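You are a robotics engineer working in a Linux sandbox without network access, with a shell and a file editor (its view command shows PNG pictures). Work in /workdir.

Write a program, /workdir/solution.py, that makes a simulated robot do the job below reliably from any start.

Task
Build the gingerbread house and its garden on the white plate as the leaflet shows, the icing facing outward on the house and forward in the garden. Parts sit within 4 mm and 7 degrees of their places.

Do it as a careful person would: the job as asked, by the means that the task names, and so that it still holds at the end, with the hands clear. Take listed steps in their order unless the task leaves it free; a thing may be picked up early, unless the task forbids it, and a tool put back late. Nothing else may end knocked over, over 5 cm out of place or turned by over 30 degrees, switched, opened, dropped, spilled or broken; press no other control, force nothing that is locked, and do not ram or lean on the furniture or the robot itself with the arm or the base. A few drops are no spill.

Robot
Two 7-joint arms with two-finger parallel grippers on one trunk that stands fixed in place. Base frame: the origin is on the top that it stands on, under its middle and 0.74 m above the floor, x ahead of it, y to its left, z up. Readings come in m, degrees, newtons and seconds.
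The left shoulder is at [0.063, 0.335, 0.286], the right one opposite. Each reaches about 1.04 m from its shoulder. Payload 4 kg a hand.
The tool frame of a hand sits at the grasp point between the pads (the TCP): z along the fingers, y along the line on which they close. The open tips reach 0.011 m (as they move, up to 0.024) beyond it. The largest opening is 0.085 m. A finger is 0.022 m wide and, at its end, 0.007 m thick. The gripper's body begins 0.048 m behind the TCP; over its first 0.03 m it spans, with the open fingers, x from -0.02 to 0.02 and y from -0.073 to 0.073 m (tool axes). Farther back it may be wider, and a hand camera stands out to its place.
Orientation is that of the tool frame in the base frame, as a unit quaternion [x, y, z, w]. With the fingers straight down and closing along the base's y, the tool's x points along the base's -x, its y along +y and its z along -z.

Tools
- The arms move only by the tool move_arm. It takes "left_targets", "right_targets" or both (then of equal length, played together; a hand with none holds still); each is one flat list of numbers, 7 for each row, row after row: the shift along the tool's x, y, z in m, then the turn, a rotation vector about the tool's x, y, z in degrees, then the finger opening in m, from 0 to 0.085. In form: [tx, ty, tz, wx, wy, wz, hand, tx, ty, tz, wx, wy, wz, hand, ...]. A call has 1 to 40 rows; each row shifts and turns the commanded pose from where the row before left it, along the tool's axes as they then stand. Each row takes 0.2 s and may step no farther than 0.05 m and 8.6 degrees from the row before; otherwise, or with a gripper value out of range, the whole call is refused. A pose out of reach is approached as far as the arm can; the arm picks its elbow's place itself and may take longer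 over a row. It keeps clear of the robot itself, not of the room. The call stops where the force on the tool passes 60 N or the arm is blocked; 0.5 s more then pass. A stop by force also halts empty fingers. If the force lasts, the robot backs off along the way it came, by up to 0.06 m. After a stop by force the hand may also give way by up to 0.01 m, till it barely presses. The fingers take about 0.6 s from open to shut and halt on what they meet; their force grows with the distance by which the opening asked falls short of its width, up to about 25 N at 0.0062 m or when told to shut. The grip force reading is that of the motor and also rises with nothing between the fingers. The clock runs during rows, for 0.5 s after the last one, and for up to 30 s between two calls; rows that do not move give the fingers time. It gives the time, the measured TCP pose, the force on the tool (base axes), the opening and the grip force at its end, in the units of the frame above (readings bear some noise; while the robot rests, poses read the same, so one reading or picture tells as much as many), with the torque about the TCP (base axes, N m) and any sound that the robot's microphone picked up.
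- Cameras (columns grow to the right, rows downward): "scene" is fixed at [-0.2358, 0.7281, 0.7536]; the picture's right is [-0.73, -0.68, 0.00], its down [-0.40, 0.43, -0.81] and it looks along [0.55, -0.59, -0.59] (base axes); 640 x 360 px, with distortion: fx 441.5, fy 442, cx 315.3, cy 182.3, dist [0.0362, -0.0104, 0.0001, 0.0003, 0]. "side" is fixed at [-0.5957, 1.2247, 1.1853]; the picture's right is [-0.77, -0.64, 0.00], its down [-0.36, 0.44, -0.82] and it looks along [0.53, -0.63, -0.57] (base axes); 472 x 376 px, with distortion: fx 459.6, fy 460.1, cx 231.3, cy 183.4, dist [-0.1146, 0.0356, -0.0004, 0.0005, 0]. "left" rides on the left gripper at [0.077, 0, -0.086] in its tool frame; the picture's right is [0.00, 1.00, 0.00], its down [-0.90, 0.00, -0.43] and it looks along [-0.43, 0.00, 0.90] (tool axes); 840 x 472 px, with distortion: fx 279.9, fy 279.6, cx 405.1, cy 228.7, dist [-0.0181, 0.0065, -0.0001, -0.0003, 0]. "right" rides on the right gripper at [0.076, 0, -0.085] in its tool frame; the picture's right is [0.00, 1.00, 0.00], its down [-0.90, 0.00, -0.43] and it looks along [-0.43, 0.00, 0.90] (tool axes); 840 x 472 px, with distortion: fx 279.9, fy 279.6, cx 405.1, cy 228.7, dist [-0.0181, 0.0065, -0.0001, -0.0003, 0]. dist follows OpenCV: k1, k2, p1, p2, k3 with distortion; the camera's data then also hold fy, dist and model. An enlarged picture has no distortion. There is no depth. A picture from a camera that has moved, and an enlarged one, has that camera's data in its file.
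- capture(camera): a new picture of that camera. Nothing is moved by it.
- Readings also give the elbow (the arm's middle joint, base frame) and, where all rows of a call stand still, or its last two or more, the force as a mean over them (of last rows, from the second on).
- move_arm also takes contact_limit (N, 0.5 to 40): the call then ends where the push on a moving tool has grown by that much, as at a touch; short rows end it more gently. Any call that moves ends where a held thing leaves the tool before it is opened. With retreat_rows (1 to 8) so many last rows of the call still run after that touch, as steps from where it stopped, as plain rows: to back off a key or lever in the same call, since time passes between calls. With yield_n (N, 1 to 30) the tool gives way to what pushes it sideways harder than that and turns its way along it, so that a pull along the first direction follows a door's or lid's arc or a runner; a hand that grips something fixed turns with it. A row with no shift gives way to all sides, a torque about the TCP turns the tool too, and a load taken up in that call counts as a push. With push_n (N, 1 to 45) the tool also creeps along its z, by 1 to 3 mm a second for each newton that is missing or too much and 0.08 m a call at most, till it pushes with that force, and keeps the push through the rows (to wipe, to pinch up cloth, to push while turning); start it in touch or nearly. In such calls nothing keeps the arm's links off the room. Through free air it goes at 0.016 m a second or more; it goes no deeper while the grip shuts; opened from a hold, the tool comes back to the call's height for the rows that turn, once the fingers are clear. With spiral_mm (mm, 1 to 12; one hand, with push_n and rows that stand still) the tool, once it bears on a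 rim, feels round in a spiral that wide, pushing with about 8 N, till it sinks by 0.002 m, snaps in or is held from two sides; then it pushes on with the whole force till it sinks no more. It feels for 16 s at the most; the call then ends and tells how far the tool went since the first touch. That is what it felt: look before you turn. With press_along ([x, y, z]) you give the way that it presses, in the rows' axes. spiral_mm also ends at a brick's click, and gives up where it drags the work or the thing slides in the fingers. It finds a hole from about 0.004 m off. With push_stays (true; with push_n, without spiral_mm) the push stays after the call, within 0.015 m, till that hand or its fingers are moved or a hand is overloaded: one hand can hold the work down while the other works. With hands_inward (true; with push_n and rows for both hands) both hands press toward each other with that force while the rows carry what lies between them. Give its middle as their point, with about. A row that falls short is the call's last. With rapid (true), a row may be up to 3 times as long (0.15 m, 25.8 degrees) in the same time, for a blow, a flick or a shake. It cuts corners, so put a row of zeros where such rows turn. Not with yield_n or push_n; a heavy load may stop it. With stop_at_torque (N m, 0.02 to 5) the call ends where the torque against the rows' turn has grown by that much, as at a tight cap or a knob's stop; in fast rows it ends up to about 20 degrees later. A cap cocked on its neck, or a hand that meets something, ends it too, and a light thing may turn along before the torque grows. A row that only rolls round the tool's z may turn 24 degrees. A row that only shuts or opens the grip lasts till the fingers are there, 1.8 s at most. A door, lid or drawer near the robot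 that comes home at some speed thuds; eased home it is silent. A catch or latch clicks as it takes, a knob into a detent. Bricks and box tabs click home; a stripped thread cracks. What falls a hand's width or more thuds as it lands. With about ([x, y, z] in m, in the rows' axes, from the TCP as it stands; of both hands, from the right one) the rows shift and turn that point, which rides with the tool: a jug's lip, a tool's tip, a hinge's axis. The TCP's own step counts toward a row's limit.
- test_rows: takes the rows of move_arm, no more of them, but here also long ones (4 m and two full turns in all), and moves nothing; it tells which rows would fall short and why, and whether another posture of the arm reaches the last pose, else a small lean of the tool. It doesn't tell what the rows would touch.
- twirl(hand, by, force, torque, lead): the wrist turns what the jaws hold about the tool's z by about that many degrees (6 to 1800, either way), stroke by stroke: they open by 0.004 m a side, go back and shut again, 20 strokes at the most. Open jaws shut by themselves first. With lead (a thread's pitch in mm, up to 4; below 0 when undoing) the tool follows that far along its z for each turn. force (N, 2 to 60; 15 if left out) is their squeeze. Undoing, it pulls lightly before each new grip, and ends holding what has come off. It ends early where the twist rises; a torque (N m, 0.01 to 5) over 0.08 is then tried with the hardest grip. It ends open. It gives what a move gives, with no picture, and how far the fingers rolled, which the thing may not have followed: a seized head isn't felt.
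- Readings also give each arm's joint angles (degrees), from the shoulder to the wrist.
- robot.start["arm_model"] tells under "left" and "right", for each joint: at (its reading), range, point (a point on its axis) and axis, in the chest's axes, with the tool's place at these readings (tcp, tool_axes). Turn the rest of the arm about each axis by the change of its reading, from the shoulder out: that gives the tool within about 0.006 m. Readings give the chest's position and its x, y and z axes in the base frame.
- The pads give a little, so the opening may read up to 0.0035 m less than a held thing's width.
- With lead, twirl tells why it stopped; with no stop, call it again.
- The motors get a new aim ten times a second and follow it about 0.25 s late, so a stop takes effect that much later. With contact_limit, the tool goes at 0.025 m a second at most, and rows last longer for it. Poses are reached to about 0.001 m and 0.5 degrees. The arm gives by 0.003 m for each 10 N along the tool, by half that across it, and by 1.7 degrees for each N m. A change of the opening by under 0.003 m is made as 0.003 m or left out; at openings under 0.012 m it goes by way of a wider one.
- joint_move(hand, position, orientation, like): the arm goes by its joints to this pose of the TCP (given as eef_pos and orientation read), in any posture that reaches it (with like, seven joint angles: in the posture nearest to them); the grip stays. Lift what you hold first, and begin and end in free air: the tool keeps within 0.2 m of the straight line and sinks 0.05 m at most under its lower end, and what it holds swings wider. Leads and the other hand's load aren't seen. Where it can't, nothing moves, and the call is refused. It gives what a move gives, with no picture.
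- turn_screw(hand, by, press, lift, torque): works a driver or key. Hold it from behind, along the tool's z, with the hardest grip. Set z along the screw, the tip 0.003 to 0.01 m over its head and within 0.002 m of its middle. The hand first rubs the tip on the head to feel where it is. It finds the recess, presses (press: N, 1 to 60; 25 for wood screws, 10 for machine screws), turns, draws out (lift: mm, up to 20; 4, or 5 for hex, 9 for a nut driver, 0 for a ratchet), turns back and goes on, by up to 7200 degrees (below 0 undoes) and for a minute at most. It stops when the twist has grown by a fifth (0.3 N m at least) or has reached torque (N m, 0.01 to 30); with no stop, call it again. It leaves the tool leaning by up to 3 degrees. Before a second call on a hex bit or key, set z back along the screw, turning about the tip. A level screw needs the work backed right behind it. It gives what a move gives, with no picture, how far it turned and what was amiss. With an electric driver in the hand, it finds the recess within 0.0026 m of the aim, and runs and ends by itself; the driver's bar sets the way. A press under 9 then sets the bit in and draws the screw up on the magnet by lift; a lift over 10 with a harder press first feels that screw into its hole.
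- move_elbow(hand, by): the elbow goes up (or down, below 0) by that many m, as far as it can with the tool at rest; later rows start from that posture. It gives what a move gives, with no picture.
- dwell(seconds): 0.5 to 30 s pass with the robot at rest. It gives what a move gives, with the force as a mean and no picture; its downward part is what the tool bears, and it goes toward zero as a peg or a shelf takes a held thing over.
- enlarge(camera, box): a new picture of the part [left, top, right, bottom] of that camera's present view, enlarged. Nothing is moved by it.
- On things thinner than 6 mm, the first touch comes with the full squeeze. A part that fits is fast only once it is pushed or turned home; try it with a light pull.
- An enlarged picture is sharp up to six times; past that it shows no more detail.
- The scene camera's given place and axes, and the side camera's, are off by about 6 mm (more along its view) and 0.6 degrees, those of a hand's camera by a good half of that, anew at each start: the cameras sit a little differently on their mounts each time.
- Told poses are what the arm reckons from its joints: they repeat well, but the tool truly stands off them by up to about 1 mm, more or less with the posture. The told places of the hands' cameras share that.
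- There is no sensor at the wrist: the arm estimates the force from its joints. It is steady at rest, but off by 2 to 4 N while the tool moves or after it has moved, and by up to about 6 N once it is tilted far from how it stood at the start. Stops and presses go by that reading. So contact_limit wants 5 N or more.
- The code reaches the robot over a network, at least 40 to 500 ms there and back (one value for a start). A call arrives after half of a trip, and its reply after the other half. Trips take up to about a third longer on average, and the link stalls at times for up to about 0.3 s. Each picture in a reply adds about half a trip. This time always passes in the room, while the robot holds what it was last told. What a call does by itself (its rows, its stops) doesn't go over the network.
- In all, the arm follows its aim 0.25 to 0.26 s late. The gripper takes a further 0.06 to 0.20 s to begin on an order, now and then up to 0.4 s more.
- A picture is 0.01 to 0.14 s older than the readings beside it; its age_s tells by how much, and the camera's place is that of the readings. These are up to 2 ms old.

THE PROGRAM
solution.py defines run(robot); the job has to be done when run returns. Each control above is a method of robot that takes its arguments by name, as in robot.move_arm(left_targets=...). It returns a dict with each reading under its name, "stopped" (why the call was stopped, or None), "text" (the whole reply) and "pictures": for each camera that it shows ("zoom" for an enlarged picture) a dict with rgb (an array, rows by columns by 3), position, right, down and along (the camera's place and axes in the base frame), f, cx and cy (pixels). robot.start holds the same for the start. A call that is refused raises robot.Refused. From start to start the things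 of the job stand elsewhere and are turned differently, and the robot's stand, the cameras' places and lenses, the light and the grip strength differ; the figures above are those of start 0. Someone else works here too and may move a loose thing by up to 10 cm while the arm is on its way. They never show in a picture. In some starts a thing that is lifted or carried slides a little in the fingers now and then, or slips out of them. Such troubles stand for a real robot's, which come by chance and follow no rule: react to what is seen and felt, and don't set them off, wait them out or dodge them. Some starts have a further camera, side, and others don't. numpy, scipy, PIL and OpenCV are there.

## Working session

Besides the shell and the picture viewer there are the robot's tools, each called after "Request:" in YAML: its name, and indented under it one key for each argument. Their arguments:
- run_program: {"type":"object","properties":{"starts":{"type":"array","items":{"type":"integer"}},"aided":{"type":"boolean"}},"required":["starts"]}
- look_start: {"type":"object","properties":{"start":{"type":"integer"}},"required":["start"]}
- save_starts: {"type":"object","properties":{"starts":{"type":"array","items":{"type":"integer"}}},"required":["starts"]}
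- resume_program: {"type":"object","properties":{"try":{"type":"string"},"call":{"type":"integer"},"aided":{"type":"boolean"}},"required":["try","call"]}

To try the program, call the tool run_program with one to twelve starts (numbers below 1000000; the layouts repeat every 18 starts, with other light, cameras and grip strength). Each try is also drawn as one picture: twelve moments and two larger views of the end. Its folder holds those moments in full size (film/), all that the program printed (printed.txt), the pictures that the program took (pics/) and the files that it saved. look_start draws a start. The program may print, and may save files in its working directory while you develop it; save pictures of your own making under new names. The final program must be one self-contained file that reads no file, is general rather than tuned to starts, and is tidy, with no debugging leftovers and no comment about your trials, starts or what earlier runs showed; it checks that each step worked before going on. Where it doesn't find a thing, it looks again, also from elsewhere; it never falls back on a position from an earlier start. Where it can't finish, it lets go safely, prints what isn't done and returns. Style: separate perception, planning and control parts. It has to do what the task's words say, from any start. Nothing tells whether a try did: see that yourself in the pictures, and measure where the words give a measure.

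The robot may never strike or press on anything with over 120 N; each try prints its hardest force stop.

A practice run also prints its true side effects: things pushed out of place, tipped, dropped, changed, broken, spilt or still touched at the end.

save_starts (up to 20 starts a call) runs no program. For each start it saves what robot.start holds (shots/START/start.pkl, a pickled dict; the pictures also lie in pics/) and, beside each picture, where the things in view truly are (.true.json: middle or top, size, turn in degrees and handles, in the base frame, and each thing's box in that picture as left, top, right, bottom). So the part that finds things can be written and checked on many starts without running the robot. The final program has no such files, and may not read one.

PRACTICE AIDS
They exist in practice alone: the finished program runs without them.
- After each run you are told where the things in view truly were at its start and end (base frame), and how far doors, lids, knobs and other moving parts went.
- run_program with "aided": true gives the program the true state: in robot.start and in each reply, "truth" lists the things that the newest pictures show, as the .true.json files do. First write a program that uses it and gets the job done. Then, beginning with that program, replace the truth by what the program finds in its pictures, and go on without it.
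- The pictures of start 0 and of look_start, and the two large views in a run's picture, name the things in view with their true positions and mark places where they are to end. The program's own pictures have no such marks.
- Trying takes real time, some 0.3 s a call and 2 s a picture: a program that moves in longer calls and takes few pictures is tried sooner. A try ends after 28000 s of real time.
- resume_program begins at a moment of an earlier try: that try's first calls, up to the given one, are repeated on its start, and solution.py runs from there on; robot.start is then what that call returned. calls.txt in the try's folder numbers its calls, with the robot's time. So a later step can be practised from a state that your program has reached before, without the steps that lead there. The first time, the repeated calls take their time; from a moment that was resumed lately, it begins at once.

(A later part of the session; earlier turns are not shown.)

```bash
cd /workdir && cat src/s5_control.py
```

```text
# ==================================================================================================
# Control
# ==================================================================================================

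TOUCH = 6.0
FIRM_GRIP, WEAK_GRIP = 2.9, 1.4


class Trouble(Exception):
    """A step did not work out."""


class Arm:
    """One arm with its gripper and camera.

    Its aim is the pose that it should have. The pose that the robot is commanded differs from that
    by the error which the arm has shown lately. Its way back leads from the work to free air.
    """

    def __init__(self, robot, side):
        self.robot, self.side = robot, side
        self.kinematics = Kinematics(robot.start, side)
        self.note(robot.start)
        self.start_from(self.pose)
        self.opening, self.held, self.way_back = WIDE_OPEN, None, []
        self.lens = View(robot.start["pictures"][side])
        self.mount, self.correction = inverse(self.pose) @ self.lens.told, np.eye(4)

    def note(self, reply):
        position, orientation, joints, force, self.gap, self.squeeze = (
            reply[f"{self.side}_{name}"]
            for name in ("eef_pos", "orientation", "joint angles", "ft_force", "finger_gap", "gripper_force"))
        self.pose = make_pose(Rotation.from_quat(orientation).as_matrix(), position)
        self.joints, self.force, self.stopped = np.radians(joints), np.array(force), reply["stopped"]
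        noted(self, reply)  #DBG

    def start_from(self, pose):
        self.aim, self.command, self.errors = pose, pose, [np.zeros(6)]

    # ---- Where it is ----

    @property
    def camera(self):
        return self.mount @ self.correction

    @property
    def eye(self):
        return transform(self.pose, self.camera[:3, 3])

    @property
    def carried(self):
        """The held part as it stands in the base frame."""
        return Part(self.held.shape, self.pose @ self.held.pose)

    def in_tool(self):
        return join_balls([hand_balls(self.opening), self.held.balls if self.held else NO_BALLS])

    def balls(self, postures=None):
        """The whole arm with what it holds, as it stands or in all of some postures."""
        postures = self.joints[None] if postures is None else postures
        return join_balls([*self.kinematics.body(postures, self.in_tool()), self.kinematics.column])

    def hand(self, back=1.0):
        """The hand as it stands, from the tips to so far behind the tool's origin."""
        balls = hand_balls(self.gap)
        return move_balls(self.pose, balls[balls[:, 2] > -back])

    # ---- Looking ----

    def look(self, target, radius, blockers=NO_BALLS):
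        """An enlarged view of all that lies within a radius of the target."""
        local = transform(inverse(self.pose @ self.camera), target)
        size = np.array(self.lens.rgb.shape[1::-1])
        scale = self.lens.f / max(local[2], 0.05)
        half = size * np.clip(scale * radius / size[1], 1 / 12, 0.499)
        middle = np.clip(scale * local[:2] + self.lens.middle, half, size - half)
        box = np.round(np.r_[middle - half, middle + half]).astype(int).tolist()
        picture = self.robot.enlarge(camera=self.side, box=box)["pictures"]["zoom"]
        return View(picture, self.correction, join_balls([self.hand(80 * MM), blockers]))

    # ---- Moving ----

    def follow(self, route):
        """Moves through the postures of a route, by the joints; false if the robot finds no way to one of them."""
        for first, last in zip(route, route[1:]):
            count = int(np.ceil(np.degrees(np.abs(last - first)[:6].max()) / 50 + 1e-3))
            for joints in np.linspace(first, last, count + 1)[1:]:
                pose = self.kinematics.forward(joints[None])[0][0]
                try:
                    self.note(self.robot.joint_move(
                        hand=self.side, position=pose[:3, 3].tolist(), like=np.degrees(joints).tolist(),
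                        orientation=Rotation.from_matrix(pose[:3, :3]).as_quat().tolist()))
                except self.robot.Refused:
                    return False
                self.start_from(pose)
                self.check()
                if self.stopped:
                    raise Trouble(f"the {self.side} arm was stopped on its way")
        return True

    def move(self, goal, pace=25 * MM, **options):
        """Moves the tool in a straight line, by so much a row; false if something stopped it."""
        whole = step_of(inverse(self.command) @ goal @ nudge(-np.median(self.errors[-7:], axis=0)))
        count = min(int(max(length(whole[:3]) / pace, np.degrees(length(whole[3:])) / 5)) + 1, 40)
        rows, command = [], self.command
        for share in np.arange(1, count + 1) / count:
            step = step_of(inverse(command) @ self.command @ nudge(share * whole))
            along, about = np.round(step[:3], 4), np.round(np.degrees(step[3:]), 1)
            command = command @ nudge(np.r_[along, np.radians(about)])
            rows.append([*along, *about, self.opening])
        self.play(rows, **options)
        self.aim, self.command = goal, command
        self.errors.append(step_of(inverse(command) @ self.pose))
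        self.check()
        return not self.stopped

    def advance(self, goal, pace=25 * MM, **options):
        """Moves toward the work and remembers the way back."""
        self.way_back.append(self.aim)
        return self.move(goal, pace, **options)

    def withdraw(self):
        """Goes back the way it came, and up to free air."""
        while self.way_back:
            self.move(self.way_back.pop(), 8 * MM)
        above = aloft(self.aim, self.in_tool())
        if above[2, 3] > self.aim[2, 3] + MM:
            self.move(above, 15 * MM)

    def play(self, rows, **options):
        self.note(self.robot.move_arm(**{f"{self.side}_targets": np.ravel(rows).tolist()}, **options))

    def check(self):
        """Takes note of a stop, of a pose that was not reached and of a load that is lost."""
        if not self.stopped and length((self.pose - self.command)[:3, 3]) > 10 * MM:
            self.stopped = "fell short"
        if self.stopped:
            self.start_from(self.pose)
        if self.held and "left the tool" in str(self.stopped):
            name = self.held.shape.name
            self.release()
            raise Trouble(f"the {name} slipped out of the fingers")

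    # ---- Gripping ----

    def set_opening(self, *openings):
        self.opening = openings[-1]
        self.play([[0, 0, 0, 0, 0, 0, opening] for opening in openings for _ in range(2)])
        self.check()

    def grip(self, grip):
        """Shuts the fingers by stages; true if they hold.

        The parts are brittle, so the opening asked stays within a millimetre of the narrowest that has been read.
        The jaws stop a little differently each time, so they shut anew until they press about as hard as they can.
        """
        narrowest, touches, misses = grip.width + 2.2 * MM, 0, 0
        for _ in range(24):
            asked = max(min(grip.width, narrowest) - (0.6 + 0.1 * (misses // 2)) * MM, narrowest - 0.9 * MM)
            self.set_opening(asked + 5 * MM, asked)
            log('   grip %.1f -> %.1f %.1f N' % (asked / MM, self.gap / MM, self.squeeze))  #DBG
            touched = self.squeeze > WEAK_GRIP / 2
            misses = 0 if self.gap < narrowest else misses + (not touched)
            narrowest = min(narrowest, self.gap)
            if narrowest < grip.least:
                break
            square = asked < grip.width - 0.35 * MM or touches > 4
            if square and self.squeeze >= max(FIRM_GRIP - 0.3 * touches, WEAK_GRIP):
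                return True
            touches += touched
        self.set_opening(grip.width + OPEN_BY)
        return False

    def release(self):
        self.held = None
        self.set_opening(self.gap + OPEN_BY)
```

```bash
cd /workdir && diff src_018/s6_job.py src/s6_job.py | head -250; cat dev/contact.py; cat dev/ed.py
```

```text
254c254
<         self.plate, self.watched = self.world.plates[self.arm], False
---
>         self.plates, self.watched = dict(self.world.plates), False
259a260,263
>     def plate(self):
>         return self.plates[self.arm]
> 
>     @property
290a295
>         self.plates[self.watcher] = self.world.plates[self.watcher]
294,295c299,303
<     def views(self, part, two_stands):
<         """Both cameras' views of a part, each set right by where it shows the plate."""
---
>     def views(self, part, across):
>         """Both cameras' views of a part, each set right by where it shows the plate.
> 
>         If an eye is given to look across, the watcher moves on and adds a view from a second stand.
>         """
298c306
<         for arm in [self.arm] + [self.watcher] * self.watched * (1 + two_stands):
---
>         for arm in [self.arm] + [self.watcher] * self.watched * (1 if across is None else 2):
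300c308
<                 self.post_watcher(self.watcher.eye)
---
>                 self.post_watcher(across)
302c310
<             plate = register(view.among(self.world.parts(arm) + [part]), self.world.plates[arm], target)
---
>             plate = register(view.among(self.world.parts(arm) + [part]), self.plates[arm], target)
307,308c315
<             if arm is self.arm:
<                 self.plate = plate
---
>             self.plates[arm] = plate
313,317c320,327
<     def find(self, part, reach, blockers=NO_BALLS, search=False, two_stands=False):
<         """Fits the part that is, or has just been, between the fingers; a search allows for a slide."""
<         views = self.views(part, two_stands)
<         views = [view.among(parts_on(self.plate, self.world.built), blockers) for view in views]
<         frame = self.arm.pose @ shift(*self.transfer.grasp.spot)
---
>     def find(self, part, reach, blockers=NO_BALLS, flat=False, search=False, across=None):
>         """Fits the part that is, or has just been, between the fingers.
> 
>         A part that hangs flat between the pads is square to them. A search allows for a slide.
>         """
>         views = [view.among(parts_on(self.plate, self.world.built), blockers) for view in self.views(part, across)]
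>         frame, askew = self.arm.pose @ shift(*self.transfer.grasp.spot), 0.22 if flat else 2
>         local = inverse(frame) @ part.pose
320,321c330,331
<             guess = frame @ slide @ inverse(frame) @ part.pose
<             return fit(part.shape, guess, views, leeway(4, 2, 4, 2, 5, 2), reach, frame)
---
>             guess = frame @ slide @ (squared(local) if flat else local)
>             return fit(part.shape, guess, views, leeway(4, 2, 4, askew, 5, askew), reach, frame)
335c345
<         found = self.find(part, reach, **options)
---
>         found = self.find(part, reach, flat=self.transfer.grasp.grip is FACE_GRIP, **options)
361c371
<         """Lowers the part by steps, until the arm gives by so much against a push."""
---
>         """Lowers the part by steps, until the arm's lag and the push that it feels come to so much give."""
368c378,388
<             if arm.stopped or lag > 1.4 * give or lag > give and push > 1.8:
---
>             if arm.stopped or lag > give / 3 and lag + GIVE_PER_NEWTON * push > give:
>                 return
> 
>     def line_up(self, second_opinion):
>         """Hangs the part just above its place and measures it there."""
>         arm = self.arm
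>         for _ in range(3):
>             arm.move(self.tool_at(self.place.depth + self.LOW), 4 * MM)
>             blind = sight_share(arm.carried, arm.eye) < 0.35
>             across = self.watcher.eye if blind else arm.eye if second_opinion else None
>             if self.measure(3 * MM, across=across) < 2.5 * MM:
371,372c391,392
<     def enter(self, offset, two_stands):
<         """Tries to bring the part past the rim of its place; true if it is seen to be in."""
---
>     def enter(self, offset):
>         """Tries to bring the part past the rim of its place; true if it is seen to be in, else it is lifted again."""
374,375c394
<         arm.move(self.tool_at(depth + self.LOW), 4 * MM)
<         self.measure(3 * MM, two_stands=two_stands or sight_share(arm.carried, arm.eye) < 0.35)
---
>         above = arm.aim
377c396,397
<         self.descend(depth + np.array([MM, -1.6 * MM, -self.ENTERED]), 1.1 * MM)
---
>         self.descend([depth + MM], 2.2 * MM)
>         self.descend([depth - 1.6 * MM, depth - self.ENTERED], 1.3 * MM)
385a406
>         arm.move(above, 4 * MM)
import re,glob,sys,numpy as np,collections
rows=[]
for f in sorted(glob.glob(sys.argv[1] if len(sys.argv)>1 else '/workdir/runs/01[78]_*/log.txt')):
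    cur=[];part=None
    for l in open(f):
        m=re.search(r'== (.*) by',l)
        if m: part=m.group(1)
        m=re.search(r'h ([\d.]+) lag (\S+) push (\S+) \[(.*?)\]',l)
        if m:
            if abs(float(m.group(1))-12.5)<0.01: cur=[]
            cur.append((float(m.group(1)),float(m.group(2)),float(m.group(3)),*map(float,m.group(4).split())))
        m=re.search(r'enter rise (\S+) far (\S+)',l)
        if m and part in('tree','fence','side wall','window gable','door gable','gingerbread man') and len(cur)>1:
            rows.append((part,cur,float(m.group(1)),float(m.group(2)))); cur=[]
print(len(rows))
tab=collections.defaultdict(lambda:[0,0,0])
for part,cur,rise,far in rows:
    lag,push=cur[1][1:3]
    k=(int(np.digitize(lag,[0.3,0.6,0.9,1.2])),int(np.digitize(push,[1,2,3])))
    tab[k][0 if rise<1.9 and far<3.6 else 1 if rise<1.9 else 2]+=1
print('rows lag <.3 <.6 <.9 <1.2 more; cols push <1 <2 <3 more: in/pivot/blocked')
for i in range(5): print(['%3d/%2d/%2d'%tuple(tab[i,j]) for j in range(4)])
for p in ('tree','fence','side wall','window gable','door gable','gingerbread man'):
    r=[x for x in rows if x[0]==p]
    ok=np.array([x[2]<1.9 and x[3]<3.6 for x in r]); e=np.array([x[1][1][3:] for x in r])
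    print(p,len(r),'ok %.2f'%ok.mean(),'sd',e.std(0).round(2),'ok if |y|<.25: %.2f'%ok[abs(e[:,1])<.25].mean(),'|y|>.5: %.2f'%ok[abs(e[:,1])>.5].mean(),'|x|<.25 %.2f'%ok[abs(e[:,0])<.25].mean(),'|x|>.5 %.2f'%ok[abs(e[:,0])>.5].mean(), 'mean in',e[ok].mean(0).round(2)[:2],'out',e[~ok].mean(0).round(2)[:2] if (~ok).any() else '')
def sub(p, pairs):
    p='/workdir/src/'+p; s=open(p).read()
    for a,b in pairs:
        assert s.count(a)==1,(p,a,s.count(a))
        s=s.replace(a,b)
    open(p,'w').write(s)
def between(p,a,b,new):
    p='/workdir/src/'+p; s=open(p).read(); i=s.index(a); j=s.index(b,i); open(p,'w').write(s[:i]+new+s[j:])
```

```bash
cd /workdir && cat src/s2_kit.py; cat src/s1_geometry.py
```

```text
# ==================================================================================================
# The kit: its shapes and the leaflet's plan
# ==================================================================================================

THICKNESS = 6.9 * MM
SKIN = THICKNESS / 2
TRAY_FLOOR = 5.0 * MM
HOLDER_HEIGHT = 12.0 * MM
PLATE_TOP = 16.0 * MM
SLOT_DEPTH = 11.5 * MM
BALL_RADIUS = 11.7 * MM
BALL_HEIGHT = 61.5 * MM
KNOB_HEIGHT = 16.0 * MM


def mirrored(right_half):
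    """A counter-clockwise outline from its right half, given in millimetres from the bottom up."""
    left_half = [(-x, z) for x, z in reversed(right_half) if x > 0]
    return np.array(list(right_half) + left_half) * MM


def arc(x, z, radius, first, last):
    return [(x + radius * np.cos(a), z + radius * np.sin(a)) for a in np.radians(span(first, last, 15))]


def disc(radius):
    return np.array(arc(0, 0, radius, 0, 360)[:-1]) * MM


def rectangle(width, height):
    return mirrored([(width / 2, -height / 2), (width / 2, height / 2)])


def walk(outline, pitch):
    """Points along an outline that keep off its corners, with their outward normals."""
    points, normals = [], []
    for first, last in zip(outline, np.roll(outline, -1, axis=0)):
        count = max(1, int(np.linalg.norm(last - first) / pitch))
        points += [first + (last - first) * (i + 0.5) / count for i in range(count)]
        normals += [unit(np.array([last[1] - first[1], first[0] - last[0]]))] * count
    return np.array(points), np.array(normals)


def sight_normals(points, tangents, outward, eye):
    """Normals of the planes through the eye and an edge, pointing to the edge's outer side."""
    normals = unit(np.cross(tangents, points - eye))
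    return normals * np.sign(dot(normals, outward))[:, None]


class Prism:
    """An outline in the x-z plane of its frame, extruded evenly along y."""
    CELL = 0.25 * MM

    def __init__(self, outline, depth, colour, frame=np.eye(4)):
        self.half, self.colour, self.frame = depth / 2, colour, frame
        self.corners = np.insert(outline, 1, 0.0, axis=1)
        self.sides = unit(np.roll(self.corners, -1, axis=0) - self.corners)
        self.rim, self.rim_normals = (np.insert(a, 1, 0.0, axis=1) for a in walk(outline, 2 * MM))
        self.origin = outline.min(0) - 2 * self.CELL
        cells = (outline - self.origin) / self.CELL
        mask = np.zeros(np.ceil(cells.max(0)[::-1]).astype(int) + 3, np.uint8)
        cv2.fillPoly(mask, [np.round(cells * 16).astype(np.int32)], 1, shift=4)
        self.inset = cv2.distanceTransform(mask, cv2.DIST_L2, 3) * self.CELL

    def contains(self, points, margin=0.0):
        local = transform(inverse(self.frame), points)
        cell = np.round((local[..., ::2] - self.origin) / self.CELL).astype(int)
        cell = np.clip(cell, 0, np.array(self.inset.shape[::-1]) - 1)
        return (self.inset[cell[..., 1], cell[..., 0]] > margin) & (np.abs(local[..., 1]) < self.half)

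    def face(self, margin, pitch=3 * MM):
        """Points of the middle plane that keep a margin from the outline."""
        low, high = self.corners.min(0), self.corners.max(0)
        points = transform(self.frame, grid(span(low[0], high[0], pitch), [0.0], span(low[2], high[2], pitch)))
        return points[self.contains(points, margin)]

    def balls(self):
        radius = self.inset.max()
        if radius < self.half:
            ends = self.half - radius
            return as_balls(transform(self.frame, grid([0.0], span(-ends, ends, 3 * MM), [0.0])), radius)
        border = transform(self.frame, (self.rim - self.half * self.rim_normals)[::2])
        return as_balls(np.vstack([self.face(self.half + MM, 4.5 * MM), border]), self.half)

    def contour(self, eye):
        """Points of the edges between a seen and an unseen face, with their sight normals."""
        eye, y_axis = transform(inverse(self.frame), eye), np.array([0.0, 1.0, 0.0])
        points, tangents, outward = [], [], []
        side_seen = dot(eye - self.rim, self.rim_normals) > 0
        for sign in (-1, 1):
            face_seen = sign * eye[1] > self.half
            normals = self.rim_normals[side_seen != face_seen]
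            points.append(self.rim[side_seen != face_seen] + sign * self.half * y_axis)
            tangents.append(np.cross(normals, y_axis))
            outward.append(normals if face_seen else np.tile(sign * y_axis, (len(normals), 1)))
        seen = dot(eye - self.corners, np.cross(y_axis, self.sides)) > 0
        before = np.roll(self.sides, 1, axis=0)
        convex = np.cross(before, self.sides)[:, 1] < 0
        across = span(MM - self.half, self.half - MM, 1.6 * MM)[:, None] * y_axis
        for i in np.flatnonzero(convex & (seen != np.roll(seen, 1))):
            points.append(self.corners[i] + across)
            tangents.append(np.tile(y_axis, (len(across), 1)))
            outward.append(np.tile(before[i] - self.sides[i], (len(across), 1)))
        points = np.vstack(points)
        normals = sight_normals(points, np.vstack(tangents), np.vstack(outward), eye)
        return transform(self.frame, points), normals @ self.frame[:3, :3].T


class Ball:
    def __init__(self, centre, radius, colour):
        self.centre, self.radius, self.colour = np.array(centre), radius, colour

    def contains(self, points):
        return np.linalg.norm(points - self.centre, axis=-1) < self.radius

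    def balls(self):
        return as_balls(self.centre, self.radius)

    def contour(self, eye):
        sine = self.radius / np.linalg.norm(eye - self.centre)
        axes = np.linalg.svd((eye - self.centre)[None])[2][1:]
        around = np.array(arc(0, 0, 1, 0, 360)[:-1] + arc(0, 0, 1, 7.5, 352.5)) @ axes
        normals = sine * unit(eye - self.centre) + np.sqrt(1 - sine ** 2) * around
        return self.centre + self.radius * normals, normals


class Shape:
    """A part in its own frame: x along it, z up from its foot, the icing toward -y."""

    def __init__(self, name, *solids, foot=0.0, studs=NO_BALLS):
        self.name, self.solids, self.foot = name, solids, foot
        self.balls = join_balls([studs] + [solid.balls() for solid in solids])
        self.centre = (self.balls[:, :3].min(0) + self.balls[:, :3].max(0)) * [0, 0.5, 0.5]

    def contains(self, points):
        return np.any([solid.contains(points) for solid in self.solids], axis=0)

    def contours(self, eye):
        """For each colour, the points of the silhouette and their sight normals."""
        reach = np.geomspace(0.7, 90, 22) * MM
        for solid in self.solids:
            points, normals = solid.contour(eye)
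            beside = points + 0.7 * MM * normals
            rays = beside[:, None] + np.r_[-reach, reach][:, None] * unit(eye - beside)[:, None]
            free = ~self.contains(rays).any(1)
            yield solid.colour, points[free], normals[free]


class Plate:
    """The building plate: its origin is the middle of its top, and its front is toward -y."""
    name = "plate"
    HALF, WHITE_SIDE = np.array([125.0, 100.0]) * MM, 11.1 * MM
    SLOTS = [(0, 74.5, 100.7, 7.3), (0, -18.5, 100.7, 7.3), (-46.5, 28, 7.6, 69), (46.5, 28, 7.6, 69),
             (-96, 50, 21, 7.6), (96, 50, 21, 7.6), (-73, -78, 57, 7.6), (73, -78, 57, 7.6), (0, -78, 31, 7.6)]
    HOLES = [(-98, -20), (98, -20)]

    def __init__(self):
        cuts = [rectangle(w, h) + np.array([x, y]) * MM for x, y, w, h in self.SLOTS]
        cuts += [disc(3.25)[::2] + np.array(hole) * MM for hole in self.HOLES]
        points, normals = walk(mirrored([self.HALF * [1, -1] / MM, self.HALF / MM]), 3 * MM)
        straight = (self.HALF - np.abs(points)).max(1) > 22 * MM
        edges = [(points[straight], normals[straight])] + [walk(cut[::-1], 2 * MM) for cut in cuts]
        self.rim, self.rim_normals = (np.insert(np.vstack(a), 2, 0.0, axis=1) for a in zip(*edges))
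        self.outer, self.centre = np.arange(len(self.rim)) < straight.sum(), np.zeros(3)

    def contours(self, eye):
        """The edges of the white top. Where a white side is seen, its upper and its lower edge take turns."""
        facing, odd = self.outer * dot(unit(eye - self.rim), self.rim_normals), np.arange(len(self.rim)) % 2 > 0
        for colour, depth, chosen in (("white", 0.0, facing < 0.02), ("top to side", 0.0, (facing > 0.12) & odd),
                                      ("side to base", self.WHITE_SIDE, (facing > 0.12) & ~odd)):
            points, outward = self.rim[chosen] - depth * UP, self.rim_normals[chosen]
            yield colour, points, sight_normals(points, np.cross(outward, UP), outward, eye)


def biscuit(name, right_half):
    return Shape(name, Prism(mirrored(right_half), THICKNESS, "biscuit"), foot=right_half[0][0] * MM)


def lollipop(colour):
    stick = Prism(disc(2.75), 52 * MM, "stick", shift(z=26 * MM) @ turn("x", 90))
    return Shape(colour + " lollipop", Ball((0, 0, BALL_HEIGHT), BALL_RADIUS, colour), stick)


GABLE_OUTLINE = [(50, 0), (50, 66), (35, 81), (40.3, 86.3), (40.8, 89.7), (33.7, 96.8), (30.3, 96.3), (25, 91),
                 (0, 116)]
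PLATE = Plate()
WINDOW_GABLE = biscuit("window gable", GABLE_OUTLINE)
DOOR_GABLE = biscuit("door gable", GABLE_OUTLINE)
WALL = biscuit("side wall", [(34, 0), (34, 11.5), (42, 11.5), (42, 64)])
TREE = biscuit("tree", [(10, 0), (10, 22), (24, 22), (11, 40), (19, 40), (7, 57), (13.5, 57), (0, 76)])
MAN = biscuit("gingerbread man", [(15, 0), (15, 13), (14.7, 17), (9, 33), (9, 37), *arc(17, 43, 6, -90, 90),
                                  (9, 49), (9, 51), (6.2, 51), *arc(0, 59.5, 10.5, -45, 75), (0, 70)])
FENCE = biscuit("fence", [(28, 0), (28, 11.5), (36, 11.5), (36, 34.5), (28.8, 41), (21.6, 34.5), (14.4, 41),
                          (7.2, 34.5), (0, 41)])
ROOF = Shape("roof", Prism(rectangle(128, 82), THICKNESS, "biscuit"),
             Prism(disc(8.5), KNOB_HEIGHT, "red", shift(y=-SKIN - KNOB_HEIGHT / 2)),
             studs=as_balls([(-25 * MM, -SKIN - MM, 0), (25 * MM, -SKIN - MM, 0)], 3.5 * MM))
CANDY = Shape("candy stick", Prism(disc(5.5), 110 * MM, "striped", turn("z", 90)))
RED_LOLLIPOP, YELLOW_LOLLIPOP = lollipop("red"), lollipop("yellow")
UPRIGHT_BISCUITS = (WINDOW_GABLE, DOOR_GABLE, WALL, TREE, MAN, FENCE)
LOLLIPOPS = (RED_LOLLIPOP, YELLOW_LOLLIPOP)


@dataclass(eq=False)
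class Place:
    """Where a part belongs in the plate's frame, the way out of there and how deep it engages.

    A part comes down a little aside of its place where it has to pass close to a neighbour,
    and it is let go a short drop above its place.
    """
    shape: Shape
    pose: np.ndarray
    way_out: np.ndarray
    depth: float
    aside: tuple = (0.0, 0.0, 0.0)
    drop: float = 0.6 * MM

    def holds(self, pose):
        """Whether a part with this pose in the plate's frame is seated. A lollipop leans a little in its hole."""
        off = inverse(self.pose) @ pose
        along, across, upright = np.diag(off)[:3]
        if self.shape in LOLLIPOPS:
            return length(off[:3, 3]) < 3.2 * MM and upright > np.cos(np.radians(8))
        cosine = {CANDY: abs(along), ROOF: min(abs(along), across)}.get(self.shape, min(along, across, upright))
        moved = length(transform(off, self.shape.centre) - self.shape.centre)
        return moved < 3.2 * MM and cosine > np.cos(np.radians(5))


def slot(shape, x, y, yaw=0, aside=(0, 0)):
    pose = shift(x * MM, y * MM, -SLOT_DEPTH) @ turn("z", yaw)
    return Place(shape, pose, UP, SLOT_DEPTH, (aside[0] * MM, aside[1] * MM, 0.0))


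def roof_side(yaw):
    frame = shift(y=28 * MM, z=-SLOT_DEPTH) @ turn("z", yaw)
    pose = frame @ shift(y=-30 * MM, z=86 * MM) @ turn("x", -45) @ shift(y=-SKIN)
    return Place(ROOF, pose, -pose[:3, 1], 10.3 * MM, drop=MM)


RIDGE = Place(CANDY, shift(y=28 * MM, z=121.8 * MM - SLOT_DEPTH) @ turn("z", 90), UP, 8 * MM, drop=2.2 * MM)
LEAFLET = [
    [slot(WINDOW_GABLE, 0, 74.5, 180)],
    [slot(WALL, -46.5, 28, -90, (0, -8)), slot(WALL, 46.5, 28, 90, (0, -8))],
    [slot(DOOR_GABLE, 0, -18.5, 0, (0, -6))],
    [roof_side(-90), roof_side(90)],
    [RIDGE],
    [slot(TREE, -96, 50, 0, (-5, 0)), slot(TREE, 96, 50, 0, (5, 0))],
    [slot(YELLOW_LOLLIPOP, 98, -20), slot(RED_LOLLIPOP, -98, -20)],
    [slot(FENCE, -73, -78), slot(FENCE, 73, -78), slot(MAN, 0, -78)],
]
ALL_PLACES = [place for step in LEAFLET for place in step]
BEARING_PLACES = ALL_PLACES[:ALL_PLACES.index(RIDGE)]


@dataclass(eq=False)
class Part:
    """A part that has been seen: its pose, whether its kind and facing are sure, and the way to lift it."""
    shape: Shape
    pose: np.ndarray
    sure: bool = True
    way_out: np.ndarray = field(default_factory=UP.copy)

    @property
    def centre(self):
        return transform(self.pose, self.shape.centre)

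    @property
    def balls(self):
        return move_balls(self.pose, self.shape.balls)

    @property
    def lies(self):
        return self.shape not in (ROOF, CANDY) and self.pose[2, 2] < 0.7


"""Builds the gingerbread house and its garden on the white plate, as the leaflet shows.

One arm carries each part while the other watches it from the side. The part is measured against
the plate in both hand cameras, lowered into its place by feel, released and then checked.

Sections: geometry, the kit, perception, planning, control, the job.
Lengths are in metres, poses are 4 x 4 matrices and angles are in degrees unless noted.
"""
import copy
import itertools
from collections import Counter
from dataclasses import dataclass, field

import cv2
import numpy as np
from scipy.spatial import cKDTree
from scipy.spatial.transform import Rotation

MM = 0.001
UP = np.array([0.0, 0.0, 1.0])
NO_BALLS = np.zeros((0, 4))


# ==================================================================================================
# Geometry
# ==================================================================================================

def make_pose(rotation, position):
    pose = np.eye(4)
    pose[:3, :3] = rotation
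    pose[:3, 3] = position
    return pose


def shift(x=0.0, y=0.0, z=0.0):
    return make_pose(np.eye(3), (x, y, z))


def turn(axis, degrees):
    return make_pose(Rotation.from_euler(axis, degrees, degrees=True).as_matrix(), 0.0)


def shifted(poses, offsets):
    """One pose or a stack of poses, shifted along the base's axes."""
    poses = np.array(poses)
    poses[..., :3, 3] += offsets
    return poses


def nudge(step):
    """The pose given by a shift and a rotation vector in radians."""
    return make_pose(Rotation.from_rotvec(step[3:6]).as_matrix(), step[:3])


def step_of(pose):
    return np.r_[pose[:3, 3], Rotation.from_matrix(pose[:3, :3]).as_rotvec()]


def squared(pose):
    """The pose turned about its parent frame's origin until their y axes are parallel; for small angles."""
    return nudge(np.r_[0, 0, 0, np.cross(pose[:3, 1] * np.sign(pose[1, 1]), [0, 1, 0])]) @ pose


def inverse(pose):
    return np.linalg.inv(pose)


def transform(pose, points):
    return np.asarray(points) @ pose[:3, :3].T + pose[:3, 3]


def unit(vectors):
    return vectors / (np.linalg.norm(vectors, axis=-1, keepdims=True) + 1e-12)


def dot(a, b):
    return np.sum(a * b, axis=-1)


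def length(vectors):
    return np.linalg.norm(vectors, axis=-1)


def angle_between(a, b):
    return np.degrees(np.arccos(np.clip(dot(unit(a), unit(b)), -1.0, 1.0)))


def direction(azimuth, elevation):
    az, el = np.radians(azimuth), np.radians(elevation)
    return np.array([np.cos(el) * np.cos(az), np.cos(el) * np.sin(az), np.sin(el)])


def grid(*axes):
    return np.stack(np.meshgrid(*axes, indexing="ij"), -1).reshape(-1, len(axes))


def span(low, high, pitch):
    """Values from low to high that lie at most a pitch apart."""
    return np.linspace(low, high, int(np.ceil((high - low) / pitch - 1e-6)) + 1)


def ramp(values, low, high):
    return np.clip((values - low) / (high - low), 0.0, 1.0)


def as_balls(points, radius):
    """Bodies are handled as rows of balls: x, y, z and radius."""
    points = np.reshape(points, (-1, 3))
    return np.column_stack([points, np.broadcast_to(radius, len(points))])


def move_balls(poses, balls):
    """The balls as they stand at one pose, or at each of a stack of poses."""
    centres = balls[:, :3] @ np.swapaxes(poses[..., :3, :3], -1, -2) + poses[..., None, :3, 3]
    return np.concatenate([centres, np.broadcast_to(balls[:, 3:], centres.shape[:-1] + (1,))], axis=-1)


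def join_balls(groups):
    return np.vstack([NO_BALLS, *groups])


def hidden(points, eye, balls, behind=0.0):
    """Which points have one of the balls between themselves and the eye, or up to so far behind them."""
    rays, centres = points - eye, balls[:, :3] - eye
    along = unit(rays) @ centres.T
    nearest = np.clip(along, 0.0, length(rays)[:, None] + behind)
    return np.any(dot(centres, centres) - 2 * along * nearest + nearest ** 2 < balls[:, 3] ** 2, axis=1)
```

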